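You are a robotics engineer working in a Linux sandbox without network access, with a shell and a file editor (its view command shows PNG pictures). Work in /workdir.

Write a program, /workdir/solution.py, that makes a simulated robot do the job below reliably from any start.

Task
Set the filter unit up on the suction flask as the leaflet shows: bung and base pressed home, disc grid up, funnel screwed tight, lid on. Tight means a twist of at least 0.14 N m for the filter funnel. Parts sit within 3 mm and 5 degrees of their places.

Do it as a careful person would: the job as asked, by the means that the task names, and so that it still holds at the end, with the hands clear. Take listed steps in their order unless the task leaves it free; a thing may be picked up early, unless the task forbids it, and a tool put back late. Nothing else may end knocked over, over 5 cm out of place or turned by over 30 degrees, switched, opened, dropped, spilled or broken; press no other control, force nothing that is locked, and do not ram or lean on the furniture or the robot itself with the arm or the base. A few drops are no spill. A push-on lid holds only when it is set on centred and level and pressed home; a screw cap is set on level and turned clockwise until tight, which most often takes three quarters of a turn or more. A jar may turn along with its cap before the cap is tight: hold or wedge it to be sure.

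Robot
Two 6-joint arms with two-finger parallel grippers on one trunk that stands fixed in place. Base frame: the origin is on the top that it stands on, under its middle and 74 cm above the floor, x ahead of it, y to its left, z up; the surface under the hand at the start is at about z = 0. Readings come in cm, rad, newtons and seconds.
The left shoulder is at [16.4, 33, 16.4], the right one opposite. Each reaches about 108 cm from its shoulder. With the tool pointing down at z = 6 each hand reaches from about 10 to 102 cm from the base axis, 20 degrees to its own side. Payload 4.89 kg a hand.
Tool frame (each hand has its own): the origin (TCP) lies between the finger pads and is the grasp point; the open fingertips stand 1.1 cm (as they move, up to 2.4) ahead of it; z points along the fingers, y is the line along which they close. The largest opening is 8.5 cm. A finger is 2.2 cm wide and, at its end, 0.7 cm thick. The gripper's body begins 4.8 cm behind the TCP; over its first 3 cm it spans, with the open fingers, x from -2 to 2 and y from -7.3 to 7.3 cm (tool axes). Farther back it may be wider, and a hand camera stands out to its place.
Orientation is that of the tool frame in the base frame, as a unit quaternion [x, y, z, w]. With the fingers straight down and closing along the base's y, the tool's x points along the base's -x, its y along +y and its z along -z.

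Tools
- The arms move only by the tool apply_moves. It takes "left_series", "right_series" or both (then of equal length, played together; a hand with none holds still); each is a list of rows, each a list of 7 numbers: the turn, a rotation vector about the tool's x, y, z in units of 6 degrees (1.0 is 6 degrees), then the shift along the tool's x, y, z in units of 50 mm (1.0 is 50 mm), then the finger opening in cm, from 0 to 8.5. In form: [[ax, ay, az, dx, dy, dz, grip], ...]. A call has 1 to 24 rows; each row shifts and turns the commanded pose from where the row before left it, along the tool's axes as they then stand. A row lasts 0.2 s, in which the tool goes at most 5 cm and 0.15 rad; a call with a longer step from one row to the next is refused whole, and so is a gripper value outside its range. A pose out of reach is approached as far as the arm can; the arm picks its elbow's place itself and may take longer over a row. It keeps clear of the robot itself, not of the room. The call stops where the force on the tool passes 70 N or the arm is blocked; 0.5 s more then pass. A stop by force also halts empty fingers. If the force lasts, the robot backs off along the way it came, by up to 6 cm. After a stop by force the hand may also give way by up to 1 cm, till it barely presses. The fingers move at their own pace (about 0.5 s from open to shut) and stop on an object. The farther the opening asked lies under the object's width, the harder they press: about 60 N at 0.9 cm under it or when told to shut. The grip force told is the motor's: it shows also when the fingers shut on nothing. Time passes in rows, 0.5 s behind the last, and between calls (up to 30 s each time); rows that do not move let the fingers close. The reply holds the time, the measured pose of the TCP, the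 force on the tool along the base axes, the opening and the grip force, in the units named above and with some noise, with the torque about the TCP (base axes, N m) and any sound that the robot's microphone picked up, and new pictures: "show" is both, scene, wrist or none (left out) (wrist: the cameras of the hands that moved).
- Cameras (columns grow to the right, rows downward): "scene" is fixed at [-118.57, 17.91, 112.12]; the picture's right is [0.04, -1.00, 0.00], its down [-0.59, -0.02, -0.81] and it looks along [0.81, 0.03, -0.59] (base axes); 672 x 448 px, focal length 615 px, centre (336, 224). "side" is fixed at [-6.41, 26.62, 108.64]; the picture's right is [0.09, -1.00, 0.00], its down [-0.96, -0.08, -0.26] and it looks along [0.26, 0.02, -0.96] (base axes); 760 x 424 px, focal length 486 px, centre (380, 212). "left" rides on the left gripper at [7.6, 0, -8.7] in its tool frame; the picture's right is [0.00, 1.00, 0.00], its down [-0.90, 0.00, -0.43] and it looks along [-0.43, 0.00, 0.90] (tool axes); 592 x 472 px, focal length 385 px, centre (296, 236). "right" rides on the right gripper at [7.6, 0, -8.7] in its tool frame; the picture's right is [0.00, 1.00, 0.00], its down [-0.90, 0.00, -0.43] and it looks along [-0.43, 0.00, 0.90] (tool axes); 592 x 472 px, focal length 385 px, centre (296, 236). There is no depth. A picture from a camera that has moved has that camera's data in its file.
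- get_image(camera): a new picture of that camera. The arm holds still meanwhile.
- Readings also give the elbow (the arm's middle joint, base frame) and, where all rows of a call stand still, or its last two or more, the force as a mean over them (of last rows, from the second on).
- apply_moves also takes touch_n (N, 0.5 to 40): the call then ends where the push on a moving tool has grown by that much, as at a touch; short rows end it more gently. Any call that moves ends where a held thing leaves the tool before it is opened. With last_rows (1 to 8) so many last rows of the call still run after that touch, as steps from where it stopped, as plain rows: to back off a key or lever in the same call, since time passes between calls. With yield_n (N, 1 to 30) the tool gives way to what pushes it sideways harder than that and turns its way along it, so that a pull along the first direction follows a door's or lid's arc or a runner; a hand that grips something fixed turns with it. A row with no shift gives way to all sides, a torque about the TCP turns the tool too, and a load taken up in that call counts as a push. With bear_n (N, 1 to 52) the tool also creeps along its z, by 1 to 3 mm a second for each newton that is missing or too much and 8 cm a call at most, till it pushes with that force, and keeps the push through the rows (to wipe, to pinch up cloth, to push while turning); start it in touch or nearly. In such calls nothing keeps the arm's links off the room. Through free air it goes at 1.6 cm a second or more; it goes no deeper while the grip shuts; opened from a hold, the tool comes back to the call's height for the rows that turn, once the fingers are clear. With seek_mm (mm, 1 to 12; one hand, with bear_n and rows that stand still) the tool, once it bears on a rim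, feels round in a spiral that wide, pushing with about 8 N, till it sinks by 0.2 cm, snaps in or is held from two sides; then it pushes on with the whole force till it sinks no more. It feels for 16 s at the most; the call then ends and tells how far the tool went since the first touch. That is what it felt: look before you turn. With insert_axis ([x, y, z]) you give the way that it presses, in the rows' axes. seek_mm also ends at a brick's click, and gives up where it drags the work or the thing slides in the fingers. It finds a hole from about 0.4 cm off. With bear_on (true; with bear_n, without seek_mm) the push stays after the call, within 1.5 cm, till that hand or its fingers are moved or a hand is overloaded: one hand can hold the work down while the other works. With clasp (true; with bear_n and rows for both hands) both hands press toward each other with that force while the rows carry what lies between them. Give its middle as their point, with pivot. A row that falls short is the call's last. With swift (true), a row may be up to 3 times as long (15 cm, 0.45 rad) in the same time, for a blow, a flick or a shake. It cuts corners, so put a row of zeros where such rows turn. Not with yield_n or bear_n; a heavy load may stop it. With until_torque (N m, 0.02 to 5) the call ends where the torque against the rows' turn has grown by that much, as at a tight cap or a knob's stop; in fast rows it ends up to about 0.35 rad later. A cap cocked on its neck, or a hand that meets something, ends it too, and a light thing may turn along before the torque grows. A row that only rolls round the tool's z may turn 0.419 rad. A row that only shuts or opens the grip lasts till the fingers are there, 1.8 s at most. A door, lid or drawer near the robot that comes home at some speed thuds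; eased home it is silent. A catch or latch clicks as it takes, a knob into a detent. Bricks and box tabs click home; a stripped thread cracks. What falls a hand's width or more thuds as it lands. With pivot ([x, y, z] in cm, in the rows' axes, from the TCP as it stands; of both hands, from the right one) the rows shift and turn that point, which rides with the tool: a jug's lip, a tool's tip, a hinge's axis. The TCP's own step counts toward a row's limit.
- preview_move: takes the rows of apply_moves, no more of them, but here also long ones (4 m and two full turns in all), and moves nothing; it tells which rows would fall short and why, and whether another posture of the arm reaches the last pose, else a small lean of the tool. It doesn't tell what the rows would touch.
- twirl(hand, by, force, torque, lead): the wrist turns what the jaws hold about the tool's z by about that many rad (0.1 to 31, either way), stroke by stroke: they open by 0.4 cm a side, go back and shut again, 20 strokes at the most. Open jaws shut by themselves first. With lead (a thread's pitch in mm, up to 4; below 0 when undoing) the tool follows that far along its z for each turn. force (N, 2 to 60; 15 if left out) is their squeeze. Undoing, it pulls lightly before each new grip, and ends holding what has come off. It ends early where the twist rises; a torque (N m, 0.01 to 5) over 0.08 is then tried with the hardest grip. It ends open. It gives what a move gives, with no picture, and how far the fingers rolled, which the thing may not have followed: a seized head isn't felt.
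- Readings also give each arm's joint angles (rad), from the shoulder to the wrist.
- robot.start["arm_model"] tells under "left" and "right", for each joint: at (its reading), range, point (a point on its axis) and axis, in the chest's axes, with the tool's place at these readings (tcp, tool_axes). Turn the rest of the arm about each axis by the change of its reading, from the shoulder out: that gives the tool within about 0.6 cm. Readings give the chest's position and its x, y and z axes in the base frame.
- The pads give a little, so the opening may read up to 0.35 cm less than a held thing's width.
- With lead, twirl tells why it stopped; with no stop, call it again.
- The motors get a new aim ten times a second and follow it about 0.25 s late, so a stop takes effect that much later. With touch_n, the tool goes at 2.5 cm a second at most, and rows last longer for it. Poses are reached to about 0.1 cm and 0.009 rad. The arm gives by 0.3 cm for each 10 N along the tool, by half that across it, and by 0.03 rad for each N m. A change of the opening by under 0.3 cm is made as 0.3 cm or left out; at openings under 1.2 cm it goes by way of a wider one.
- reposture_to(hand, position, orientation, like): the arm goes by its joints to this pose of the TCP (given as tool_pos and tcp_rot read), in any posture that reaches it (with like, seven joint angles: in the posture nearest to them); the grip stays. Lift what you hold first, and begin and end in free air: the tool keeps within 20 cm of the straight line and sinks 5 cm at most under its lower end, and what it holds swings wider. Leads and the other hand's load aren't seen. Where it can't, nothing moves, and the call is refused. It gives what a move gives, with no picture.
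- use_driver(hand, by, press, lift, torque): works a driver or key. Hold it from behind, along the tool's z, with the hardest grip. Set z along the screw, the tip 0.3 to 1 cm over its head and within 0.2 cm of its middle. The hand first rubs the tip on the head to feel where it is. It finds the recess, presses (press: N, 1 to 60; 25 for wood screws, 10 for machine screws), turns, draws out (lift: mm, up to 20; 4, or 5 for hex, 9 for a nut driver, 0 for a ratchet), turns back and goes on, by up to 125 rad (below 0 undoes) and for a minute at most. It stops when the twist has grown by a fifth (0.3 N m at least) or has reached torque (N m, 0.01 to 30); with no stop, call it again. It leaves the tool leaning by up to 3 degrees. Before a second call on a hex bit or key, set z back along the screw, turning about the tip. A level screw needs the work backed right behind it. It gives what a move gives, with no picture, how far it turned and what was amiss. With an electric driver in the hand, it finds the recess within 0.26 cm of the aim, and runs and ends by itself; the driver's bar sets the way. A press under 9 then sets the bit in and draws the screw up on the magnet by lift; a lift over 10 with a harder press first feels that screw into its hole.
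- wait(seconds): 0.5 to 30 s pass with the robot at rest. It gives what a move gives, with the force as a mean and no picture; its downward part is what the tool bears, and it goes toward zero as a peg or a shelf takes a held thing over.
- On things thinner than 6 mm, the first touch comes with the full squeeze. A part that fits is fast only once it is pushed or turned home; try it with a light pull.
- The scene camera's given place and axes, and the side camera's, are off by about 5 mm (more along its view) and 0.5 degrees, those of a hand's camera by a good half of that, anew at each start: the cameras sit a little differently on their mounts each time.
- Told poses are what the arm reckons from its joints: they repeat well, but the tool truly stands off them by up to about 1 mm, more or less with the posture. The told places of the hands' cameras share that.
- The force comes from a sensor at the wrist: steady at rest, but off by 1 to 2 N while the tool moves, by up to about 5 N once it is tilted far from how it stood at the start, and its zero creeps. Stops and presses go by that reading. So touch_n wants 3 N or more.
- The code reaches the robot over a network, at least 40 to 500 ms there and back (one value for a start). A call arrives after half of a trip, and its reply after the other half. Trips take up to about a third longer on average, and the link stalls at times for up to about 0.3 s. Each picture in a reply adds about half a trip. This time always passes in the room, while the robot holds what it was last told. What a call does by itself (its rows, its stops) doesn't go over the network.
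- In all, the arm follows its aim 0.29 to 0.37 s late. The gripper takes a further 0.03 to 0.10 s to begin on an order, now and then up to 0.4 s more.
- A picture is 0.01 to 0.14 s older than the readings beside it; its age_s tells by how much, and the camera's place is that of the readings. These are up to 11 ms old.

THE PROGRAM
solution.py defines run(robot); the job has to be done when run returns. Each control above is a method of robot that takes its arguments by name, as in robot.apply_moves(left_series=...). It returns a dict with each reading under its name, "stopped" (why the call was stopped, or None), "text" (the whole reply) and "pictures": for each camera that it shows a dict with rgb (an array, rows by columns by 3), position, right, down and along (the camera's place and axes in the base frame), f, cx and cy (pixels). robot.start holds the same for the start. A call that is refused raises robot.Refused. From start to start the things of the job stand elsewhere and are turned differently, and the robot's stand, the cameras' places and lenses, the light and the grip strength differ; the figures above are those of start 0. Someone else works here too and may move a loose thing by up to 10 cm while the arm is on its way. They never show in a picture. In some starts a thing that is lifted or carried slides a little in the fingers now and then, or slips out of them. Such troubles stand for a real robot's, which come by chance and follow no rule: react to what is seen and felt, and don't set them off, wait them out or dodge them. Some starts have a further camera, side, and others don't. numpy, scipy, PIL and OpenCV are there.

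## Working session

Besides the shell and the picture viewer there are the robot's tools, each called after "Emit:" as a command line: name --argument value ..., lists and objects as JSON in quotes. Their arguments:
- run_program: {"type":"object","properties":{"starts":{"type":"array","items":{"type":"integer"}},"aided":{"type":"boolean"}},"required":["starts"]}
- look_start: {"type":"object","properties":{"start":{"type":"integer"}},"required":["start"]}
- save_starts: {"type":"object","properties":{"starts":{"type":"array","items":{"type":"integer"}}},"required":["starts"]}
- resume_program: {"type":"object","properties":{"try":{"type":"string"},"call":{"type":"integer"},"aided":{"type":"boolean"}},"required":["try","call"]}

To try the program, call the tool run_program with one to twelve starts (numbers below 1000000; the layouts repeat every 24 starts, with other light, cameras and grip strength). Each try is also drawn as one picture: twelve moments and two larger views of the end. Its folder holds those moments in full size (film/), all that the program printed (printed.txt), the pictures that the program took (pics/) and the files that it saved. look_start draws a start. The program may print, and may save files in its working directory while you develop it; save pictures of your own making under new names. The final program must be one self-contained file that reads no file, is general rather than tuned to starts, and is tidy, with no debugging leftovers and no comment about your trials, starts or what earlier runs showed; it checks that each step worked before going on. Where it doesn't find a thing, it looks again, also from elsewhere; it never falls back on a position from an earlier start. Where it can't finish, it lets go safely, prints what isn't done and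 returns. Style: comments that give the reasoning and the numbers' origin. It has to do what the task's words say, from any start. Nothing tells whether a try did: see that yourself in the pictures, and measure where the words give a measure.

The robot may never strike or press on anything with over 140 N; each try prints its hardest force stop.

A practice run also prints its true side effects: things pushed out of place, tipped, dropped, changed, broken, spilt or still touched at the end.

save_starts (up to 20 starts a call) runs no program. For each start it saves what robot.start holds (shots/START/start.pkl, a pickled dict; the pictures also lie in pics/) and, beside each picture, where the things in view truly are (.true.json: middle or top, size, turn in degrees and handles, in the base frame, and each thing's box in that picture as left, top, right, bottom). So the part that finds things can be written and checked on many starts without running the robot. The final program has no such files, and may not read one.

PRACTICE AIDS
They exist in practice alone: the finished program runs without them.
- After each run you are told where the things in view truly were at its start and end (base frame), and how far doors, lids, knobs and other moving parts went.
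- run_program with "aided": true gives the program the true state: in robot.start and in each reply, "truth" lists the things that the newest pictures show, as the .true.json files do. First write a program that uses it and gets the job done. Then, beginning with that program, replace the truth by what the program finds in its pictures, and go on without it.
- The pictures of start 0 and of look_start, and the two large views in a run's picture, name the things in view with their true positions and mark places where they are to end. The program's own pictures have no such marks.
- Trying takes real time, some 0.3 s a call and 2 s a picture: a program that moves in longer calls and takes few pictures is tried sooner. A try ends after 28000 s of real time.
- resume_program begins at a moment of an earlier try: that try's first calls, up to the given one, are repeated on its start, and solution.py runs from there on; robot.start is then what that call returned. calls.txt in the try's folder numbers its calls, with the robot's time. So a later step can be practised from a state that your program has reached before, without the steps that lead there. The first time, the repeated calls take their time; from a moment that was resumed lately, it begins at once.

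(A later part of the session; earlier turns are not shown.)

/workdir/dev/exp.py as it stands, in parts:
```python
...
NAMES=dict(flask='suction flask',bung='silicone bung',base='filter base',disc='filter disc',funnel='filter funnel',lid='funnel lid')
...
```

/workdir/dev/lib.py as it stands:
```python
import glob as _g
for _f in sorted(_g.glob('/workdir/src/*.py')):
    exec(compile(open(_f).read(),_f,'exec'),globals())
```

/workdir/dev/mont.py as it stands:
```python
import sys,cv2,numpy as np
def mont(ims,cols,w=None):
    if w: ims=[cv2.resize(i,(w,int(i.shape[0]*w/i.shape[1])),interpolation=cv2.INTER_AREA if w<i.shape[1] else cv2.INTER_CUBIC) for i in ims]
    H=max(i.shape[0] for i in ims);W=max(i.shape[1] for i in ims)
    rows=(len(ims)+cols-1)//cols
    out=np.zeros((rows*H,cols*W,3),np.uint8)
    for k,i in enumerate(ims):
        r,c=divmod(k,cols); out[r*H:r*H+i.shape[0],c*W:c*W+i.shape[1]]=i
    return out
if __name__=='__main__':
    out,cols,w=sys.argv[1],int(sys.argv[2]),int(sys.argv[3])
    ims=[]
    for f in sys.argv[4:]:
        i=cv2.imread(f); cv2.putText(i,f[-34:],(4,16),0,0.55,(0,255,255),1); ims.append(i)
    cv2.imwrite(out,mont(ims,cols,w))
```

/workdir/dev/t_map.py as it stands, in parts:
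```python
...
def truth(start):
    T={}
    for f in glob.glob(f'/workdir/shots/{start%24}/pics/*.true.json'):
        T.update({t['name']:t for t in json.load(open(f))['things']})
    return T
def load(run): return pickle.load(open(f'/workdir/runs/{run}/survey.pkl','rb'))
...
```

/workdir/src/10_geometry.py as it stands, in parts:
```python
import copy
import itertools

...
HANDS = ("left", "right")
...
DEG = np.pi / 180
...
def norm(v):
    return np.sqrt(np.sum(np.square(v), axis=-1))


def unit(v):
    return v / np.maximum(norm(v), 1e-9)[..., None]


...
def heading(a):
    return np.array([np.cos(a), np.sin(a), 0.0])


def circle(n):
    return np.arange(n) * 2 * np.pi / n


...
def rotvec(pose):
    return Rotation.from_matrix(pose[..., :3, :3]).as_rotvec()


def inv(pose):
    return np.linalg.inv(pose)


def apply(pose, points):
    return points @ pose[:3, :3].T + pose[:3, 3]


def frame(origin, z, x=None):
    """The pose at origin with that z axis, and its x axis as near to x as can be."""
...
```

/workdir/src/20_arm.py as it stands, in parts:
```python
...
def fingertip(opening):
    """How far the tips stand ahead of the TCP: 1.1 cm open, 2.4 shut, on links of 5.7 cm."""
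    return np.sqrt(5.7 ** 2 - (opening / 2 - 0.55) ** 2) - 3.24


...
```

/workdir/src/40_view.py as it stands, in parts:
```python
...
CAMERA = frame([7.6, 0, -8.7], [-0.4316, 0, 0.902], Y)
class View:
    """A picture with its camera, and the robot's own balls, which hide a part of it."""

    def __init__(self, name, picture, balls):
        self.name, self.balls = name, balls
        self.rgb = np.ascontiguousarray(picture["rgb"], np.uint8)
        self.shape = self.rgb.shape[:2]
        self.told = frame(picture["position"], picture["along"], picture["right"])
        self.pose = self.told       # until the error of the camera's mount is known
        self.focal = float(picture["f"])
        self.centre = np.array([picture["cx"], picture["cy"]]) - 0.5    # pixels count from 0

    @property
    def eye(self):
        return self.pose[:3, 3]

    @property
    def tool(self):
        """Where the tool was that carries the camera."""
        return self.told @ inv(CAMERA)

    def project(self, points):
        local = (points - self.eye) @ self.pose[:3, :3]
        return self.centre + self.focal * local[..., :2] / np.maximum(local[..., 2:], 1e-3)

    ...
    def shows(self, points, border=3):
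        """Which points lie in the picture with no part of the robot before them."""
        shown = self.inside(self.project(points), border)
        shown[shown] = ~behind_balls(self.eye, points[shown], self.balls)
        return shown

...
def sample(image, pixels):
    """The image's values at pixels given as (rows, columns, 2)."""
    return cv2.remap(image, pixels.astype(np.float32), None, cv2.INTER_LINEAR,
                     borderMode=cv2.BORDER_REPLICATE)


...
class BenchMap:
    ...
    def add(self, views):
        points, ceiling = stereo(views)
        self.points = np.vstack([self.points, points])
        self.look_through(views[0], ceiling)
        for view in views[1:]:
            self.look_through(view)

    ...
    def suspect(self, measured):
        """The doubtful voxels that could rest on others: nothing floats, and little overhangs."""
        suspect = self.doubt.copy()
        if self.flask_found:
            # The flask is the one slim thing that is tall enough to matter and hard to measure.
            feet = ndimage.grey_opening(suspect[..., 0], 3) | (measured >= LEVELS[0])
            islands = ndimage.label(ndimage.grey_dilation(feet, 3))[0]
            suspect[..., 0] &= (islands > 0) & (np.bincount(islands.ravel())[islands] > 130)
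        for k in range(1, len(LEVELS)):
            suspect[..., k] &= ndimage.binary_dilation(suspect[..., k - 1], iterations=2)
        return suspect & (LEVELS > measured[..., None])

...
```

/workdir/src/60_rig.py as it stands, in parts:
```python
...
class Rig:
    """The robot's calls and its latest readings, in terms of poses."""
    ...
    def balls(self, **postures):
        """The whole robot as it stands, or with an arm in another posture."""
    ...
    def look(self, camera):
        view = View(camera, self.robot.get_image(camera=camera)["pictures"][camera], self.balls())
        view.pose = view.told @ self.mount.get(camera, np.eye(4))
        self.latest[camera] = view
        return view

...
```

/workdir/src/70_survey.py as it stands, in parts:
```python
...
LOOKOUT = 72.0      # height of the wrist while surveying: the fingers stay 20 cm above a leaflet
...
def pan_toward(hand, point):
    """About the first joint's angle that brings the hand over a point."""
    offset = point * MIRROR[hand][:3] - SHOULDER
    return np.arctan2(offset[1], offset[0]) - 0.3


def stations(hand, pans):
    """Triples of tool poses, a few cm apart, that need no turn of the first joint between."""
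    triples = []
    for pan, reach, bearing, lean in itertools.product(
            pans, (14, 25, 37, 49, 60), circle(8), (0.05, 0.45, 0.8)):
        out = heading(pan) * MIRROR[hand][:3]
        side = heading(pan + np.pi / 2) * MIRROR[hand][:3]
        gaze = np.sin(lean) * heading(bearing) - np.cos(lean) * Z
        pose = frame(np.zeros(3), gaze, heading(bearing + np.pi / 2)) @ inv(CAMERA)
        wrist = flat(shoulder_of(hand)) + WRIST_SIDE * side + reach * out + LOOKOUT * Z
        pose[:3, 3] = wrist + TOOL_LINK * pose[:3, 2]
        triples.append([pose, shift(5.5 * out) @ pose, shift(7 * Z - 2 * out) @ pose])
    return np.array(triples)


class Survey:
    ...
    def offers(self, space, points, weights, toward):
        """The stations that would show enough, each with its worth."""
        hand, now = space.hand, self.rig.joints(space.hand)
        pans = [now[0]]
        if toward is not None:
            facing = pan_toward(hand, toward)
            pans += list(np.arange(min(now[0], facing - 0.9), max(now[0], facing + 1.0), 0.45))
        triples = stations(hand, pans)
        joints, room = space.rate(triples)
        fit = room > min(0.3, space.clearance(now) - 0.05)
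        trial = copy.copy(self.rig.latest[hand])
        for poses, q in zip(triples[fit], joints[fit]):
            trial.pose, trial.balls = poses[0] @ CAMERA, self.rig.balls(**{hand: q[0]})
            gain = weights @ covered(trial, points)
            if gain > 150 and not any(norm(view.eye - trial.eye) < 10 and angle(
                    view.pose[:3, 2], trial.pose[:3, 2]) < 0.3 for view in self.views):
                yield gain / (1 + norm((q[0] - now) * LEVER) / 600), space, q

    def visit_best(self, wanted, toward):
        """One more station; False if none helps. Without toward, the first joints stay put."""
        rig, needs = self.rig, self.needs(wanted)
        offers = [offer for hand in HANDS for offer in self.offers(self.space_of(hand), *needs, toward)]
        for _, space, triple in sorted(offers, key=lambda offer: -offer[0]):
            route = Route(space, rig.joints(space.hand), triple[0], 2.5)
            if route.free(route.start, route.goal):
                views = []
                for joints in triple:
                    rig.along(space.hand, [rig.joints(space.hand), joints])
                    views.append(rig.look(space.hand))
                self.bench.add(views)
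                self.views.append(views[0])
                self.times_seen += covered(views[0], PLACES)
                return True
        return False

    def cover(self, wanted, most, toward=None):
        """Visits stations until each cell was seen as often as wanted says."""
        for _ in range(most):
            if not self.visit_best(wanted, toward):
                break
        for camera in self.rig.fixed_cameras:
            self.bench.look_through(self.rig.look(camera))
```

Emit:
run_program --starts '[12,13,14,15,16,17,18,19,20,21,22,23]' --aided true

```text
start 12: the program ran to its end; ended at 142 s after 86 calls; force stops 0; side effects: none; picture: runs/022_start12/film.png
truly, at the start (base frame, cm): suction flask middle [30.4, -20.1, 5.5], turned -45.0 degrees; filter disc middle [25.3, -12.5, 0.5], turned 162.0 degrees; funnel lid middle [28.6, -35.9, 1.3], turned -135.0 degrees; silicone bung middle [33.6, -57.5, 1.4], turned 0.0 degrees; filter base middle [14.7, -16.8, 2.8], turned 51.0 degrees; filter funnel middle [17.5, -28.7, 2.8], turned -24.0 degrees; filter leaflet middle [53.9, -12.6, 13.3], turned -28.0 degrees; green oxygen sensor middle [54.2, -55.6, 4.3], turned -45.0 degrees; blue acidity sensor middle [56.7, -58.1, 4.3], turned -45.0 degrees; yellow turbidity sensor middle [59.3, -60.7, 4.3], turned -45.0 degrees
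truly, at the end (base frame, cm): suction flask middle [30.4, -20.1, 5.5], turned -45.0 degrees; filter disc middle [25.3, -12.5, 0.5], turned 162.0 degrees; funnel lid middle [28.6, -35.9, 1.3], turned -135.0 degrees; silicone bung middle [33.6, -57.5, 1.4], turned 0.0 degrees; filter base middle [14.7, -16.8, 2.8], turned 51.0 degrees; filter funnel middle [17.5, -28.7, 2.8], turned -24.0 degrees
[9, 9, 12] lrlrlrlllrrr 163 27

start 13: the program crashed; ended at 10 s after 7 calls; force stops 0; side effects: none; picture: runs/022_start13/film.png
truly, at the start (base frame, cm): suction flask middle [37.0, -44.4, 5.5], turned 44.0 degrees; filter disc middle [23.5, -28.3, 0.5], turned 132.0 degrees; funnel lid middle [34.0, -26.7, 1.3], turned 43.0 degrees; silicone bung middle [52.8, -43.4, 1.4], turned 22.0 degrees; filter base middle [21.3, -40.1, 2.8], turned -20.0 degrees; filter funnel middle [14.7, -52.8, 2.8], turned -138.0 degrees; filter leaflet middle [57.9, -19.3, 13.3], turned -42.0 degrees
truly, at the end (base frame, cm): suction flask middle [37.0, -44.4, 5.5], turned 44.0 degrees; filter disc middle [23.5, -28.3, 0.5], turned 132.0 degrees; funnel lid middle [34.0, -26.7, 1.3], turned 43.0 degrees; silicone bung middle [52.8, -43.4, 1.4], turned 22.0 degrees; filter base middle [21.3, -40.1, 2.8], turned -20.0 degrees; filter funnel middle [14.7, -52.8, 2.8], turned -138.0 degrees
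Traceback (most recent call last):
  File "solution.py", line 18, in run
    sv.cover(wanted,9); note(); hf[0]=bench.heights
    ~~~~~~~~^^^^^^^^^^
  File "/workdir/src/70_survey.py", line 89, in cover
    if not self.visit_best(wanted, toward):
           ~~~~~~~~~~~~~~~^^^^^^^^^^^^^^^^
  File "/workdir/src/70_survey.py", line 78, in visit_best
    rig.along(space.hand, [rig.joints(space.hand), joints])
    ~~~~~~~~~^^^^^^^^^^^^^^^^^^^^^^^^^^^^^^^^^^^^^^^^^^^^^^
  File "/workdir/src/60_rig.py", line 88, in along
    self.follow(hand, poses[1:] + [fine[-1]])
    ~~~~~~~~~~~^^^^^^^^^^^^^^^^^^^^^^^^^^^^^^
  File "/workdir/src/60_rig.py", line 69, in follow
    raise Setback(stopped)
lib.Setback: stopped in row 13 (left hand): the arm was blocked; the commanded pose is now the measured one

start 14: the program ran to its end; ended at 130 s after 81 calls; force stops 0; side effects: none; picture: runs/022_start14/film.png
truly, at the start (base frame, cm): suction flask middle [20.1, 14.7, 5.5], turned -98.0 degrees; filter disc middle [19.5, 4.8, 0.5], turned 83.0 degrees; funnel lid middle [39.5, 10.2, 1.3], turned 24.0 degrees; silicone bung middle [9.9, 16.9, 1.4], turned -62.0 degrees; filter base middle [39.0, 26.5, 2.8], turned 93.0 degrees; filter funnel middle [13.7, 27.2, 2.8], turned -148.0 degrees; filter leaflet middle [58.0, 23.0, 13.3], turned -81.0 degrees; stem holder middle [25.0, 41.5, 1.8], turned -90.0 degrees; green oxygen sensor middle [24.0, -22.6, 4.3], turned -90.0 degrees; blue acidity sensor middle [24.0, -26.2, 4.3], turned -90.0 degrees; yellow turbidity sensor middle [24.0, -29.8, 4.3], turned -90.0 degrees
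truly, at the end (base frame, cm): suction flask middle [20.1, 14.7, 5.5], turned -98.0 degrees; filter disc middle [19.5, 4.8, 0.5], turned 83.0 degrees; funnel lid middle [39.5, 10.2, 1.3], turned 24.0 degrees; silicone bung middle [9.9, 16.9, 1.4], turned -62.0 degrees; filter base middle [39.0, 26.5, 2.8], turned 93.0 degrees; filter funnel middle [13.7, 27.2, 2.8], turned -148.0 degrees
[9, 9, 11] rrllrlrrrll 146 24

start 15: the program ran to its end; ended at 136 s after 81 calls; force stops 0; side effects: none; picture: runs/022_start15/film.png
truly, at the start (base frame, cm): suction flask middle [25.6, 22.4, 5.5], turned -163.0 degrees; filter disc middle [27.3, 42.9, 0.5], turned -61.0 degrees; funnel lid middle [26.9, -2.9, 1.3], turned -87.0 degrees; silicone bung middle [26.7, 31.7, 1.4], turned 2.0 degrees; filter base middle [13.9, 18.8, 2.8], turned 60.0 degrees; filter funnel middle [37.9, 35.5, 2.8], turned -57.0 degrees; filter leaflet middle [58.8, 28.2, 13.3], turned -87.0 degrees; green oxygen sensor middle [24.0, -12.6, 4.3], turned -90.0 degrees; blue acidity sensor middle [24.0, -16.2, 4.3], turned -90.0 degrees; yellow turbidity sensor middle [24.0, -19.8, 4.3], turned -90.0 degrees; scrap tray middle [21.0, 98.0, 1.4], turned -90.0 degrees; stem holder middle [25.0, 51.5, 1.8], turned -90.0 degrees; red conductivity sensor middle [24.0, -23.4, 4.3], turned -90.0 degrees
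truly, at the end (base frame, cm): suction flask middle [25.6, 22.4, 5.5], turned -163.0 degrees; filter disc middle [27.3, 42.9, 0.5], turned -61.0 degrees; funnel lid middle [26.9, -2.9, 1.3], turned -87.0 degrees; silicone bung middle [26.7, 31.7, 1.4], turned 2.0 degrees; filter base middle [13.9, 18.8, 2.8], turned 60.0 degrees; filter funnel middle [37.9, 35.5, 2.8], turned -57.0 degrees
[9, 9, 11] rrlrrllrrll 155 24

start 16: the program ran to its end; ended at 111 s after 79 calls; force stops 0; side effects: none; picture: runs/022_start16/film.png
truly, at the start (base frame, cm): suction flask middle [54.8, 21.4, 5.5], turned -94.0 degrees; filter disc middle [38.4, 36.9, 0.5], turned 116.0 degrees; funnel lid middle [72.1, 25.6, 1.3], turned 118.0 degrees; silicone bung middle [47.1, 40.0, 1.4], turned 21.0 degrees; filter base middle [40.3, 46.4, 2.8], turned -74.0 degrees; filter funnel middle [63.9, 35.9, 2.8], turned -41.0 degrees; filter leaflet middle [37.5, 71.9, 13.3], turned 54.0 degrees
truly, at the end (base frame, cm): suction flask middle [54.8, 21.4, 5.5], turned -94.0 degrees; filter disc middle [38.4, 36.9, 0.5], turned 116.0 degrees; funnel lid middle [72.1, 25.6, 1.3], turned 118.0 degrees; silicone bung middle [47.1, 40.0, 1.4], turned 21.0 degrees; filter base middle [40.3, 46.4, 2.8], turned -74.0 degrees; filter funnel middle [63.9, 35.9, 2.8], turned -41.0 degrees
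[9, 9, 11] lrrllrlrrll 137 23

start 17: the program ran to its end; ended at 173 s after 96 calls; force stops 0; side effects: none; picture: runs/022_start17/film.png
truly, at the start (base frame, cm): suction flask middle [19.5, -26.9, 5.5], turned 23.0 degrees; filter disc middle [35.4, -41.2, 0.5], turned 131.0 degrees; funnel lid middle [41.3, -18.6, 1.3], turned -93.0 degrees; silicone bung middle [27.3, -50.0, 1.4], turned 68.0 degrees; filter base middle [28.7, -13.9, 2.8], turned 5.0 degrees; filter funnel middle [50.0, -40.2, 2.8], turned -124.0 degrees; filter leaflet middle [47.0, 1.6, 13.3], turned -40.0 degrees; stem holder middle [13.1, -13.1, 1.8], turned -45.0 degrees
truly, at the end (base frame, cm): suction flask middle [19.5, -26.9, 5.5], turned 23.0 degrees; filter disc middle [35.4, -41.2, 0.5], turned 131.0 degrees; funnel lid middle [41.3, -18.6, 1.3], turned -93.0 degrees; silicone bung middle [27.3, -50.0, 1.4], turned 68.0 degrees; filter base middle [28.7, -13.9, 2.8], turned 5.0 degrees; filter funnel middle [50.0, -40.2, 2.8], turned -124.0 degrees
[9, 9, 14] lrlrlrlrrrrrrr 178 31

start 18: the program ran to its end; ended at 132 s after 96 calls; force stops 0; side effects: none; picture: runs/022_start18/film.png
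truly, at the start (base frame, cm): suction flask middle [32.0, -31.2, 5.5], turned -74.0 degrees; filter disc middle [36.7, -16.3, 0.5], turned 21.0 degrees; funnel lid middle [14.7, -21.8, 1.3], turned -13.0 degrees; silicone bung middle [26.2, -49.8, 1.4], turned -50.0 degrees; filter base middle [24.0, -8.1, 2.8], turned -175.0 degrees; filter funnel middle [49.6, -34.3, 2.8], turned -102.0 degrees; filter leaflet middle [52.3, -5.1, 13.3], turned -50.0 degrees; green oxygen sensor middle [54.2, -55.6, 4.3], turned -45.0 degrees; blue acidity sensor middle [56.7, -58.1, 4.3], turned -45.0 degrees; yellow turbidity sensor middle [59.3, -60.7, 4.3], turned -45.0 degrees; red conductivity sensor middle [61.8, -63.2, 4.3], turned -45.0 degrees; wiper shaft middle [64.4, -65.7, 5.5], turned -45.0 degrees; sensor holder middle [60.8, -62.2, 2.5], turned -45.0 degrees; wiper brush middle [67.7, -69.0, 4.0], turned -45.0 degrees; stem holder middle [9.5, -9.5, 1.8], turned -45.0 degrees
truly, at the end (base frame, cm): suction flask middle [32.0, -31.2, 5.5], turned -74.0 degrees; filter disc middle [36.7, -16.3, 0.5], turned 21.0 degrees; funnel lid middle [14.7, -21.8, 1.3], turned -13.0 degrees; silicone bung middle [26.2, -49.8, 1.4], turned -50.0 degrees; filter base middle [24.0, -8.1, 2.8], turned -175.0 degrees; filter funnel middle [49.6, -34.3, 2.8], turned -102.0 degrees
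[9, 9, 14] rlllrrllrrrrrr 165 30

start 19: the program ran to its end; ended at 124 s after 84 calls; force stops 0; side effects: none; picture: runs/022_start19/film.png
truly, at the start (base frame, cm): suction flask middle [51.6, -51.1, 5.5], turned -179.0 degrees; filter disc middle [71.7, -34.5, 0.5], turned -79.0 degrees; funnel lid middle [25.5, -22.8, 1.3], turned 61.0 degrees; silicone bung middle [45.3, -12.6, 1.4], turned 11.0 degrees; filter base middle [62.4, -29.9, 2.8], turned 179.0 degrees; filter funnel middle [40.8, -34.8, 2.8], turned 165.0 degrees; filter leaflet middle [32.9, -61.4, 13.3], turned 133.0 degrees; green oxygen sensor middle [23.6, -8.1, 4.3], turned 135.0 degrees; blue acidity sensor middle [21.1, -5.5, 4.3], turned 135.0 degrees; yellow turbidity sensor middle [18.5, -3.0, 4.3], turned 135.0 degrees; red conductivity sensor middle [16.0, -0.4, 4.3], turned 135.0 degrees; sensor holder middle [17.0, -1.4, 2.5], turned 135.0 degrees; stem holder middle [68.2, -54.1, 1.8], turned 135.0 degrees; wiper shaft middle [13.4, 2.1, 5.5], turned 135.0 degrees
truly, at the end (base frame, cm): suction flask middle [51.6, -51.1, 5.5], turned -179.0 degrees; filter disc middle [71.7, -34.5, 0.5], turned -79.0 degrees; funnel lid middle [25.5, -22.8, 1.3], turned 61.0 degrees; silicone bung middle [45.3, -12.6, 1.4], turned 11.0 degrees; filter base middle [62.4, -29.9, 2.8], turned 179.0 degrees; filter funnel middle [40.8, -34.8, 2.8], turned 165.0 degrees
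[9, 9, 12] rllrlllllllr 144 26

start 20: the program ran to its end; ended at 133 s after 83 calls; force stops 0; side effects: none; picture: runs/022_start20/film.png
truly, at the start (base frame, cm): suction flask middle [62.6, 25.6, 5.5], turned 54.0 degrees; filter disc middle [60.0, 37.8, 0.5], turned -69.0 degrees; funnel lid middle [75.8, 52.9, 1.3], turned -11.0 degrees; silicone bung middle [76.4, 39.5, 1.4], turned 77.0 degrees; filter base middle [42.7, 36.9, 2.8], turned -86.0 degrees; filter funnel middle [49.4, 44.2, 2.8], turned 139.0 degrees; filter leaflet middle [32.3, 62.7, 13.3], turned 42.0 degrees; stem holder middle [37.8, 23.7, 1.8], turned 45.0 degrees
truly, at the end (base frame, cm): suction flask middle [62.6, 25.6, 5.5], turned 54.0 degrees; filter disc middle [60.0, 37.8, 0.5], turned -69.0 degrees; funnel lid middle [75.8, 52.9, 1.3], turned -11.0 degrees; silicone bung middle [76.4, 39.5, 1.4], turned 77.0 degrees; filter base middle [42.7, 36.9, 2.8], turned -86.0 degrees; filter funnel middle [49.4, 44.2, 2.8], turned 139.0 degrees
[9, 9, 12] lrllrrlrllll 160 26

start 21: the program ran to its end; ended at 157 s after 87 calls; force stops 0; side effects: none; picture: runs/022_start21/film.png
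truly, at the start (base frame, cm): suction flask middle [35.0, -23.3, 5.5], turned 4.0 degrees; filter disc middle [24.4, -31.3, 0.5], turned 134.0 degrees; funnel lid middle [37.9, -37.4, 1.3], turned -33.0 degrees; silicone bung middle [28.6, -14.8, 1.4], turned 51.0 degrees; filter base middle [17.1, -35.4, 2.8], turned 140.0 degrees; filter funnel middle [40.9, -53.6, 2.8], turned 100.0 degrees; filter leaflet middle [48.3, -0.8, 13.3], turned -41.0 degrees; stem holder middle [9.5, -9.5, 1.8], turned -45.0 degrees
truly, at the end (base frame, cm): suction flask middle [35.0, -23.3, 5.5], turned 4.0 degrees; filter disc middle [24.4, -31.3, 0.5], turned 134.0 degrees; funnel lid middle [37.9, -37.4, 1.3], turned -33.0 degrees; silicone bung middle [28.6, -14.8, 1.4], turned 51.0 degrees; filter base middle [17.1, -35.4, 2.8], turned 140.0 degrees; filter funnel middle [40.9, -53.6, 2.8], turned 100.0 degrees
[9, 9, 12] rllrlrlrlrrr 168 26

start 22: the program ran to its end; ended at 154 s after 98 calls; force stops 0; side effects: none; picture: runs/022_start22/film.png
truly, at the start (base frame, cm): suction flask middle [32.5, -29.6, 5.5], turned -165.0 degrees; filter disc middle [14.0, -29.6, 0.5], turned 80.0 degrees; funnel lid middle [29.0, -48.0, 1.3], turned 23.0 degrees; silicone bung middle [14.0, -19.1, 1.4], turned 126.0 degrees; filter base middle [26.6, -6.2, 2.8], turned 160.0 degrees; filter funnel middle [49.3, -35.0, 2.8], turned -140.0 degrees; filter leaflet middle [50.1, -2.2, 13.3], turned -55.0 degrees; green oxygen sensor middle [54.2, -55.6, 4.3], turned -45.0 degrees; blue acidity sensor middle [56.7, -58.1, 4.3], turned -45.0 degrees; yellow turbidity sensor middle [59.3, -60.7, 4.3], turned -45.0 degrees; red conductivity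 sensor middle [61.8, -63.2, 4.3], turned -45.0 degrees; wiper shaft middle [64.4, -65.7, 5.5], turned -45.0 degrees; sensor holder middle [60.8, -62.2, 2.5], turned -45.0 degrees; wiper brush middle [67.7, -69.0, 4.0], turned -45.0 degrees
truly, at the end (base frame, cm): suction flask middle [32.5, -29.6, 5.5], turned -165.0 degrees; filter disc middle [14.0, -29.6, 0.5], turned 80.0 degrees; funnel lid middle [29.0, -48.0, 1.3], turned 23.0 degrees; silicone bung middle [14.0, -19.1, 1.4], turned 126.0 degrees; filter base middle [26.6, -6.2, 2.8], turned 160.0 degrees; filter funnel middle [49.3, -35.0, 2.8], turned -140.0 degrees
[9, 9, 14] llrllrrllrrrrr 180 31

start 23: the program crashed; ended at 23 s after 13 calls; force stops 0; side effects: none; picture: runs/022_start23/film.png
truly, at the start (base frame, cm): suction flask middle [38.7, -33.3, 5.5], turned -107.0 degrees; filter disc middle [40.3, -50.9, 0.5], turned -42.0 degrees; funnel lid middle [49.5, -42.7, 1.3], turned 125.0 degrees; silicone bung middle [59.5, -42.8, 1.4], turned -47.0 degrees; filter base middle [20.5, -44.3, 2.8], turned -150.0 degrees; filter funnel middle [46.6, -59.8, 2.8], turned -168.0 degrees; filter leaflet middle [43.4, -7.5, 13.3], turned -47.0 degrees; green oxygen sensor middle [57.7, -66.2, 4.3], turned -45.0 degrees; blue acidity sensor middle [60.3, -68.7, 4.3], turned -45.0 degrees; yellow turbidity sensor middle [62.8, -71.3, 4.3], turned -45.0 degrees
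truly, at the end (base frame, cm): suction flask middle [38.7, -33.3, 5.5], turned -107.0 degrees; filter disc middle [40.3, -50.9, 0.5], turned -42.0 degrees; funnel lid middle [49.5, -42.7, 1.3], turned 125.0 degrees; silicone bung middle [59.5, -42.8, 1.4], turned -47.0 degrees; filter base middle [20.5, -44.3, 2.8], turned -150.0 degrees; filter funnel middle [46.6, -59.8, 2.8], turned -168.0 degrees
Traceback (most recent call last):
  File "solution.py", line 18, in run
    sv.cover(wanted,9); note(); hf[0]=bench.heights
    ~~~~~~~~^^^^^^^^^^
  File "/workdir/src/70_survey.py", line 89, in cover
    if not self.visit_best(wanted, toward):
           ~~~~~~~~~~~~~~~^^^^^^^^^^^^^^^^
  File "/workdir/src/70_survey.py", line 78, in visit_best
    rig.along(space.hand, [rig.joints(space.hand), joints])
    ~~~~~~~~~^^^^^^^^^^^^^^^^^^^^^^^^^^^^^^^^^^^^^^^^^^^^^^
  File "/workdir/src/60_rig.py", line 88, in along
    self.follow(hand, poses[1:] + [fine[-1]])
    ~~~~~~~~~~~^^^^^^^^^^^^^^^^^^^^^^^^^^^^^^
  File "/workdir/src/60_rig.py", line 69, in follow
    raise Setback(stopped)
lib.Setback: stopped in row 10 (left hand): the arm was blocked; the commanded pose is now the measured one
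```

```bash
cd /workdir && python3 - <<'E'
s=open('src/40_view.py').read()
s=s.replace('''            suspect[..., 0] &= (islands > 0) & (np.bincount(islands.ravel())[islands] > 130)
''','''            spans = [0] + [max(islands[box].shape) for box in ndimage.find_objects(islands)]
            suspect[..., 0] &= np.array(spans)[islands] > 31
''')
open('src/40_view.py','w').write(s)
s=open('src/70_survey.py').read()
s=s.replace('''    for pan, reach, bearing, lean in itertools.product(
            pans, (14, 25, 37, 49, 60), circle(8), (0.05, 0.45, 0.8)):
''','''    # At the third and fourth of these the upper arm stands upright, where it meets nothing.
    wrists = [(14, LOOKOUT), (26, LOOKOUT), (35, LOOKOUT + 14), (43, LOOKOUT), (58, LOOKOUT)]
    for pan, (reach, height), bearing, lean in itertools.product(
            pans, wrists, circle(8), (0.05, 0.45, 0.8)):
''').replace("+ LOOKOUT * Z","+ height * Z")
s=s.replace('''        pans = [now[0]]
        if toward is not None:
            facing = pan_toward(hand, toward)
            pans += list(np.arange(min(now[0], facing - 0.9), max(now[0], facing + 1.0), 0.45))
''','''        facing = pan_toward(hand, toward)
        pans = [now[0], *np.arange(min(now[0], facing - 0.9), max(now[0], facing + 1.0), 0.45)]
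''').replace(" Without toward, the first joints stay put.","").replace("toward=None","toward")
open('src/70_survey.py','w').write(s)
E
python3 - <<'E'
import sys; sys.path.insert(0,'/workdir/dev')
from t_map import *
for r in ['005','006','007','008','009','010','015']:
    S=pickle.load(open(f'/workdir/runs/{r}_start6/shots.pkl','rb'))
    print(r,[(s['hand'][0],s['tag']) for s in S])
sz={}
for s in range(24):
    T=truth(s)
    for k,n in NAMES.items():
        if n in T: sz.setdefault(k,set()).add(tuple(T[n]['size']))
print(sz)
S=pickle.load(open(f'/workdir/runs/015_start6/shots.pkl','rb'))
ims=[np.clip(255*(s['rgb'][230:,:,::-1]/255.)**.6,0,255).astype(np.uint8) for s in S if s['tag']=='fingers']
cv2.imwrite('/workdir/v/a.png',mont([ims[-1],ims[2]],1,1300))
E
```

```text
005 [('r', 'grip front'), ('r', ''), ('l', ''), ('r', ''), ('l', ''), ('r', ''), ('r', 'arm')]
006 [('r', 'bung'), ('r', 'bung'), ('r', 'lid'), ('r', 'lid'), ('r', 'disc'), ('r', 'disc'), ('r', 'flask'), ('r', 'flask'), ('r', 'flask'), ('r', 'base'), ('r', 'base'), ('r', 'funnel'), ('r', 'funnel')]
007 [('r', 'bung held'), ('r', 'bung above'), ('r', ''), ('r', ''), ('r', 'bung in'), ('r', 'base held')]
008 [('r', 'base above'), ('r', ''), ('r', 'base in'), ('r', 'base in'), ('r', ''), ('r', 'disc held'), ('r', 'disc above'), ('r', ''), ('r', 'disc in'), ('r', 'funnel held'), ('r', 'funnel above'), ('r', ''), ('r', 'funnel on')]
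009 [('r', ''), ('r', 'funnel held'), ('r', 'funnel above'), ('r', ''), ('r', 'funnel on'), ('r', 'funnel top'), ('r', ''), ('r', ''), ('r', ''), ('r', ''), ('r', ''), ('r', ''), ('r', ''), ('r', ''), ('r', ''), ('r', ''), ('r', ''), ('r', ''), ('r', ''), ('r', ''), ('r', '')]
010 [('r', ''), ('r', ''), ('r', ''), ('r', ''), ('r', ''), ('r', 'funnel tight'), ('r', ''), ('r', 'lid held'), ('r', 'lid above'), ('r', ''), ('r', 'lid on')]
015 [('r', 'cal'), ('r', 'cal2'), ('r', 'cal'), ('r', 'cal2'), ('r', 'cal'), ('r', 'cal2'), ('r', 'cal'), ('r', 'cal2'), ('r', 'cal'), ('r', 'cal2'), ('r', 'fingers'), ('r', 'fingers'), ('r', 'fingers'), ('r', 'fingers'), ('r', 'fingers'), ('r', 'fingers')]
{'flask': {(9.2, 8.7, 11.0)}, 'bung': {(4.2, 4.2, 2.7)}, 'base': {(5.6, 5.6, 8.2)}, 'disc': {(4.1, 4.1, 0.9)}, 'funnel': {(5.8, 5.8, 7.8)}, 'lid': {(5.7, 5.7, 2.6)}}
```

View /workdir/v/a.png

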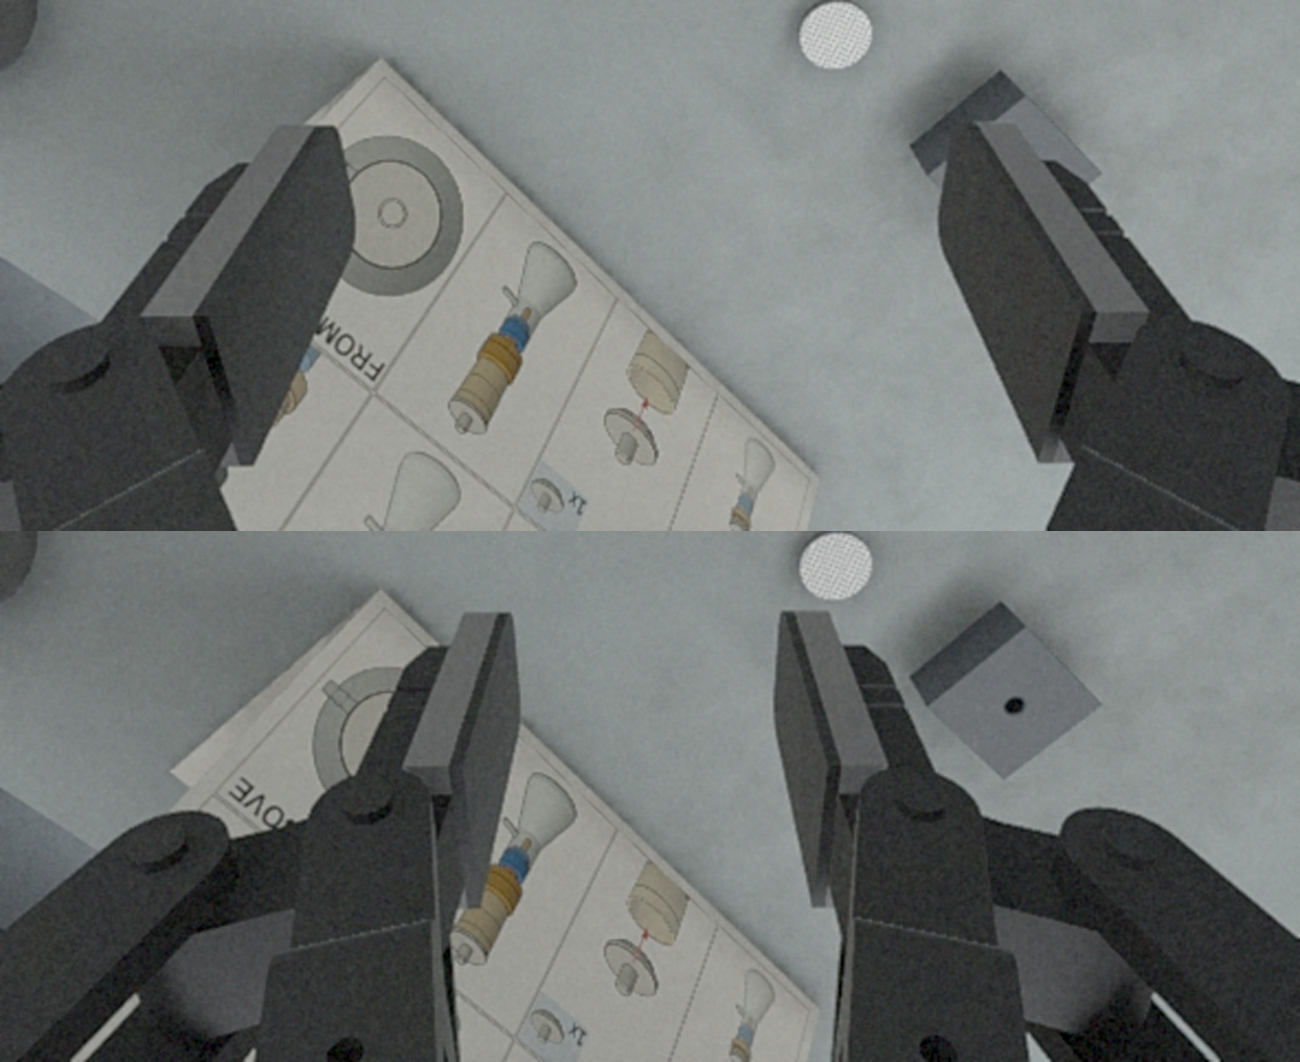

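```bash
cd /workdir && cat > src/50_fit.py <<'E'
# ---------------------------------------------------------------------------
# Fitting the outline of a known shape to the edges in pictures.
# ---------------------------------------------------------------------------

class Solid:
    """A solid of revolution, given in (radius, height).

    rims are the circles that show as edges, walls the lines whose silhouettes
    do, and sections the polygons that can't be seen through.
    """

    GRAIN = 0.02

    def __init__(self, rims, walls, sections):
        self.rims, self.walls = np.array(rims, float), np.array(walls, float)
        self.sections = [np.array(section, float) for section in sections]
        mask = np.zeros((int(27 / self.GRAIN), int(5 / self.GRAIN)), np.uint8)
        for section in self.sections:
            cv2.fillPoly(mask, [np.rint((section + [0, 1]) / self.GRAIN).astype(np.int32)], 1)
        self.mask = cv2.erode(mask, np.ones((5, 5), np.uint8)) > 0      # no rim hides itself

    @classmethod
    def stacked(cls, solids, heights):
        pairs = [(solid, np.array([0, z])) for solid, z in zip(solids, heights)]
        return cls(np.vstack([s.rims + up for s, up in pairs]),
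                   np.vstack([s.walls + up for s, up in pairs]),
                   [section + up for s, up in pairs for section in s.sections])

    def hides(self, points, eye):
        ray = points[:, None] + unit(eye - points)[:, None] * np.arange(0.08, 4, 0.04)[:, None] ** 2
        rows = np.clip(np.rint((ray[..., 2] + 1) / self.GRAIN), 0, len(self.mask) - 1)
        columns = np.minimum(np.rint(norm(ray[..., :2]) / self.GRAIN), self.mask.shape[1] - 1)
        return self.mask[rows.astype(int), columns.astype(int)].any(1)

    def outline(self, eye):
        """Points on the edges that show from eye, and the edges' directions there."""
        spacing = np.clip(norm(eye) / 70, 0.25, 0.5)
        points, tangents = [], []
        for r, z in self.rims:
            out = np.array([heading(a) for a in circle(int(2 * np.pi * r / spacing) + 1)])
            points.append(r * out + z * Z)
            tangents.append(np.cross(Z, out))
        for (r0, z0), (r1, z1) in self.walls:
            cosine = (r0 + (r1 - r0) / (z1 - z0) * (eye[2] - z0)) / max(norm(eye[:2]), 1e-3)
            for side in (-1, 1) if abs(cosine) < 0.97 else ():
                out = heading(np.arctan2(eye[1], eye[0]) + side * np.arccos(cosine))
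                edge = straight_edge(r0 * out + z0 * Z, r1 * out + z1 * Z, spacing * 0.7)
                points.append(edge[0])
                tangents.append(edge[1])
        points, tangents = np.vstack(points), np.vstack(tangents)
        shown = ~self.hides(points, eye)
        return points[shown], tangents[shown]


def straight_edge(a, b, spacing):
    count = int(norm(b - a) / spacing) + 1
    return a + np.outer((np.arange(count) + 0.5) / count, b - a), np.tile(unit(b - a), (count, 1))


class Fingers:
    """The edges of both pads and their carriers that the hand's own camera sees."""

    # x, then y from the pad's face, then z from the tip.
    EDGES = np.array([[[-1.1, 0, -3.4], [-1.1, 0, -0.6]],
                      [[-0.6, 0, 0], [0.6, 0, 0]],
                      [[1.1, 0.15, 0], [1.1, 0.7, 0]],
                      [[1.1, 0.75, -3.6], [1.1, 0.75, -0.1]],
                      [[1.1, 0.13, -3.6], [1.1, 0.13, -0.3]],
                      [[1.1, 0.2, -3.75], [1.1, 0.7, -3.75]],
                      [[-1.1, 0.08, -3.75], [-1.1, 0.33, -3.75]]])

    def __init__(self, opening):
        self.tip = np.array([0, opening / 2, fingertip(opening)])

    def outline(self, eye):
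        edges = [straight_edge(*(ends + self.tip) * [1, side, 1], 0.05 * np.sqrt(norm(ends[1] - ends[0])))
                 for ends in self.EDGES for side in (-1, 1)]
        return tuple(np.vstack(column) for column in zip(*edges))


class Edges:
    """The edges of one view."""

    def __init__(self, view):
        self.smooth = cv2.GaussianBlur(view.rgb.astype(np.float32), (0, 0), 0.8)
        gx, gy = (cv2.Sobel(self.smooth, -1, *order, scale=1 / 8) for order in ((1, 0), (0, 1)))
        xx, yy, xy = (cv2.GaussianBlur((a * b).sum(2), (0, 0), 1.2)
                      for a, b in ((gx, gx), (gy, gy), (gx, gy)))
        self.grain = np.percentile(xx + yy, 35) + 0.1
        # The gradient's direction at twice its angle, so that its sign drops out.
        self.bearing = np.dstack([xx - yy, 2 * xy]) / (xx + yy + 8 * self.grain)[..., None]

    def agreement(self, pixels, normals):
        """Near 1 on a clear edge with that normal, 0 on plain ground, -1 across an edge."""
        nx, ny = normals[..., 0], normals[..., 1]
        bearing = sample(self.bearing, pixels)
        return bearing[..., 0] * (nx * nx - ny * ny) + bearing[..., 1] * 2 * nx * ny

    def nearest(self, pixels, normals, reach):
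        """How far along each normal the likeliest edge lies, and how clear it is (0 to 1)."""
        steps = np.arange(-2 * reach - 1.5, 2 * reach + 1.6, 0.5)
        across = pixels[:, None] + steps[:, None] * normals[:, None]
        along = (normals[:, ::-1] * [1, -1])[:, None]
        profile = sum(sample(self.smooth, across + t * along) for t in (-2, -1, 0, 1, 2)) / 5
        slope = norm(profile[:, 2:] - profile[:, :-2])
        before, at, after, steps = slope[:, :-2], slope[:, 1:-1], slope[:, 2:], steps[2:-2]
        peak = (at >= before) & (at > after)
        choice = np.argmax(peak * np.sqrt(at) * np.exp(-0.5 * (steps / reach) ** 2), 1)
        before, at, after, peak = (a[np.arange(len(a)), choice] for a in (before, at, after, peak))
        fine = np.clip(0.25 * (before - after) / np.minimum(before - 2 * at + after, -1e-6), -0.3, 0.3)
        return steps[choice] + fine, peak * at ** 2 / (at ** 2 + 8 * self.grain)


class Fit:
    """The pose of a shape that suits the views best, near a guess.

    spread tells how far the guess may be off: three shifts along the axes of
    the frame about, then three turns round them; 0 holds one fixed. others are
    the (solid, pose) pairs that may hide it. support is the share of the
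    outline that lies on edges, and count how many of its points show.
    """

    def __init__(self, shape, guess, about, spread, views, others=(), samples=1500):
        self.shape, self.guess, self.about = shape, guess, about
        self.spread, self.views, self.others = np.array(spread, float), views, others
        results = [self.refine(start) for start in self.search(samples)]
        self.support, self.count, self.offset = max(
            results, key=lambda result: result[0] - 0.003 * np.sum(result[2] ** 2))
        self.pose = self.motion(self.offset) @ guess

    def motion(self, offsets):
        """The moves that offsets stand for; these are counted in spreads."""
        twists = offsets * self.spread
        local = np.tile(np.eye(4), twists.shape[:-1] + (1, 1))
        local[..., :3, :3] = Rotation.from_rotvec(twists[..., 3:]).as_matrix()
        local[..., :3, 3] = twists[..., :3]
        return self.about @ local @ inv(self.about)

    def outlines(self, offset):
        """For each view: the points that show, their pixels and their normals."""
        pose = self.motion(offset) @ self.guess
        for view in self.views:
            points, tangents = self.shape.outline(apply(inv(pose), view.eye))
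            points, tangents = apply(pose, points), tangents @ pose[:3, :3].T
            shown = view.shows(points)
            for solid, place in self.others:
                shown[shown] = ~solid.hides(apply(inv(place), points[shown]), apply(inv(place), view.eye))
            if shown.any():
                pixels = view.project(points[shown])
                along = unit(view.project((points + 0.05 * tangents)[shown]) - pixels)
                yield view, points[shown], pixels, along[:, ::-1] * [1, -1]

    @staticmethod
    def moved(view, motions, points):
        return view.project(points @ motions[:, :3, :3].transpose(0, 2, 1) + motions[:, None, :3, 3])

    def search(self, samples):
        """The guess itself and the best few of many random offsets."""
        starts = [np.zeros(6)]
        if samples:
            offsets = np.random.default_rng(0).uniform(-2, 2, (samples, 6)) * (self.spread > 0)
            motions, score = self.motion(offsets), np.zeros(samples)
            for view, points, _, normals in self.outlines(starts[0]):
                some = slice(None, None, len(points) // 120 + 1)
                pixels = self.moved(view, motions, points[some])
                score += view.edges.agreement(pixels, normals[some]).mean(1) * len(points)
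            for _ in range(3):
                starts.append(offsets[np.argmax(score)])
                score[norm(offsets - starts[-1]) < 0.5] = -np.inf
        return starts

    def refine(self, offset):
        """Gauss-Newton steps onto the nearest edges, looking less far each time."""
        for reach in (3.0, 2.5, 2.0, 1.5, 1.2, 1.0, 1.0):
            matrix, pull, hits = np.eye(6), -offset, []
            nudges = self.motion(offset + 0.01 * np.eye(6)) @ inv(self.motion(offset))
            for view, points, pixels, normals in self.outlines(offset):
                slopes = np.sum((self.moved(view, nudges, points) - pixels) * normals, 2) / 0.01
                misses, clear = view.edges.nearest(pixels, normals, reach)
                aligned = view.edges.agreement((pixels + misses[:, None] * normals)[None], normals)[0]
                weights = clear * (aligned > 0) / (1 + (misses / (0.7 * reach)) ** 2) ** 2
                # Neighbouring points err together, so that each counts as good to only 2 px.
                matrix += slopes * weights @ slopes.T / 4
                pull = pull + slopes @ (weights * misses) / 4
                hits += list(np.clip(1.5 * aligned, 0, 1) * clear * (np.abs(misses) < 1.3))
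            offset = offset + np.linalg.solve(matrix, pull)
        return sum(hits) / max(len(hits), 20), len(hits), offset


def mount_of(views, opening):
    """Where a hand camera truly sits in the frame that it is told to have, by its own fingers."""
    # The fingers keep their place in the picture, so the mean washes out all else.
    mean = View(views[0].name, np.mean([view.rgb for view in views], 0), CAMERA,
                views[0].focal, views[0].centre, np.zeros((0, 4)))
    fit = Fit(Fingers(opening), np.eye(4), CAMERA, [0.3] * 3 + [0.3 * DEG] * 3, [mean], samples=6000)
    return inv(CAMERA) @ inv(fit.pose) @ CAMERA, fit.support
E
python3 - <<'E'
s=open('/workdir/src/40_view.py').read()
a=s.index("    def __init__(self, name, picture"); b=s.index("    @property\n    def eye")
s=s[:a]+'''    def __init__(self, name, rgb, told, focal, centre, balls):
        self.name, self.focal, self.centre, self.balls = name, focal, centre, balls
        self.rgb, self.shape = rgb, rgb.shape[:2]
        self.told = told
        self.pose = told        # until the error of the camera's mount is known

    @functools.cached_property
    def edges(self):
        return Edges(self)

'''+s[b:]
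open('/workdir/src/40_view.py','w').write(s)
s=open('/workdir/src/10_geometry.py').read().replace("import itertools","import functools\nimport itertools")
open('/workdir/src/10_geometry.py','w').write(s)
s=open('/workdir/src/60_rig.py').read()
s=s.replace('''        view = View(camera, self.robot.get_image(camera=camera)["pictures"][camera], self.balls())
''','''        shot = self.robot.get_image(camera=camera)["pictures"][camera]
        view = View(camera, np.ascontiguousarray(shot["rgb"], np.uint8),
                    frame(shot["position"], shot["along"], shot["right"]), float(shot["f"]),
                    np.array([shot["cx"], shot["cy"]]) - 0.5, self.balls())    # pixels count from 0
''')
open('/workdir/src/60_rig.py','w').write(s)
E
cat >> dev/t_map.py <<'E'
def runof(s):
    return sorted(os.path.dirname(f).split('/')[-1] for f in glob.glob(f'/workdir/runs/*_start{s}/survey.pkl'))[-1]
def draw(view,items,zoom=3,crop=None,gamma=.7):
    im=np.clip(255*(view.rgb[...,::-1]/255.)**gamma,0,255).astype(np.uint8); im=cv2.resize(im,None,fx=zoom,fy=zoom,interpolation=cv2.INTER_CUBIC); allp=[]
    for f in items:
        for v,pts,px,n in f.outlines(f.offset):
            if v is not view: continue
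            m,c=v.edges.nearest(px,n,1.5); allp.append(px)
            for p,mm,cc in zip(px,m,c): cv2.circle(im,tuple(np.rint(((p+.5)*zoom-.5)*16).astype(int).tolist()),14,(0,255,0) if abs(mm)<1 and cc>.4 else (0,0,255),-1,cv2.LINE_AA,4)
    if crop and allp:
        p=np.vstack(allp); c=(p.min(0)+p.max(0))/2; r=max(p.max(0)-p.min(0))/2+crop
        im=cv2.getRectSubPix(im,(int(2*r*zoom),)*2,tuple(float(x) for x in np.rint(c*zoom)))
    return im
def shot_view(s):
    class R: start=dict(s['read'],pictures={})
    rig=Rig(R); v=View(s['hand'],np.ascontiguousarray(s['rgb']),frame(s['position'],s['along'],s['right']),s['f'],np.array([s['cx'],s['cy']])-.5,rig.balls())
    v.tag=s['tag']; v.T=s['truth']; v.rig=rig; return v
def shots(r): return [shot_view(s) for s in pickle.load(open(f'/workdir/runs/{r}_start6/shots.pkl','rb'))]
E
sed -i '1s/import sys;/import sys,os;/' dev/t_map.py
cat > dev/t_mount.py <<'E'
from t_map import *
out=[]; res=[]
for s in range(24):
    try: S=load(runof(s))
    except IndexError: continue
    for h in HANDS:
        V=[v for v in S['views'] if v.name==h]
        mean=View(h,np.mean([v.rgb for v in V],0),CAMERA,V[0].focal,V[0].centre,np.zeros((0,4)))
        f=Fit(Fingers(8.5),np.eye(4),CAMERA,[.3]*3+[.3*DEG]*3,[mean],samples=6000)
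        M=inv(CAMERA)@inv(f.pose)@CAMERA
        out.append([*M[:3,3],*rotvec(M)/DEG,f.support,S['op'][h],V[0].focal])
        v,p,px,n=next(f.outlines(f.offset)); res.append(v.edges.nearest(px,n,2)[0])
out=np.array(out); print(out[:8]); print(out.mean(0),out.std(0),out.min(0),out.max(0),sep='\n')
res=np.median(res,0); k=0
for e in Fingers.EDGES:
    for side in (-1,1):
        n=len(straight_edge(*e,.05*np.sqrt(norm(e[1]-e[0])))[0]); r=res[k:k+n]; k+=n; print(side,np.array([r[:n//3].mean(),r[n//3:-n//3].mean(),r[-n//3:].mean()]),end=' ')
    print(e.ravel())
cv2.imwrite('/workdir/v/a.png',draw(mean,[f])[800:,150:1650])
E
cd dev && python3 t_mount.py
```

```text
[[ -0.23   0.28   0.69  -0.16  -0.02  -0.11   0.68   8.51 385.4 ]
 [  0.13   0.14   0.12  -0.07   0.08   0.04   0.66   8.51 385.4 ]
 [ -0.26   0.33   0.04  -0.09   0.05   0.13   0.67   8.52 385.4 ]
 [ -0.14  -0.01   0.64  -0.02   0.06   0.11   0.49   8.52 385.4 ]
 [  0.03  -0.05  -0.31   0.    -0.05  -0.06   0.6    8.5  385.4 ]
 [ -0.12  -0.39  -0.16   0.09   0.17   0.22   0.65   8.5  385.4 ]
 [ -0.32  -0.22  -0.1   -0.11  -0.02  -0.1    0.69   8.51 385.4 ]
 [ -0.01   0.04  -0.28  -0.01   0.01   0.06   0.46   8.51 385.4 ]]
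[ -0.03  -0.01   0.17  -0.02   0.01   0.01   0.63   8.51 385.4 ]
[0.19 0.19 0.29 0.07 0.11 0.14 0.06 0.01 0.  ]
[ -0.51  -0.5   -0.38  -0.16  -0.26  -0.41   0.43   8.5  385.4 ]
[  0.39   0.33   0.71   0.11   0.23   0.22   0.69   8.53 385.4 ]Traceback (most recent call last):
  File "/workdir/dev/t_mount.py", line 14, in <module>
    res=np.median(res,0); k=0
    return _ureduce(a, func=_median, keepdims=keepdims, axis=axis, out=out,
                    overwrite_input=overwrite_input)
    a = np.asanyarray(a)
ValueError: setting an array element with a sequence. The requested array has an inhomogeneous shape after 1 dimensions. The detected shape was (42,) + inhomogeneous part.
```

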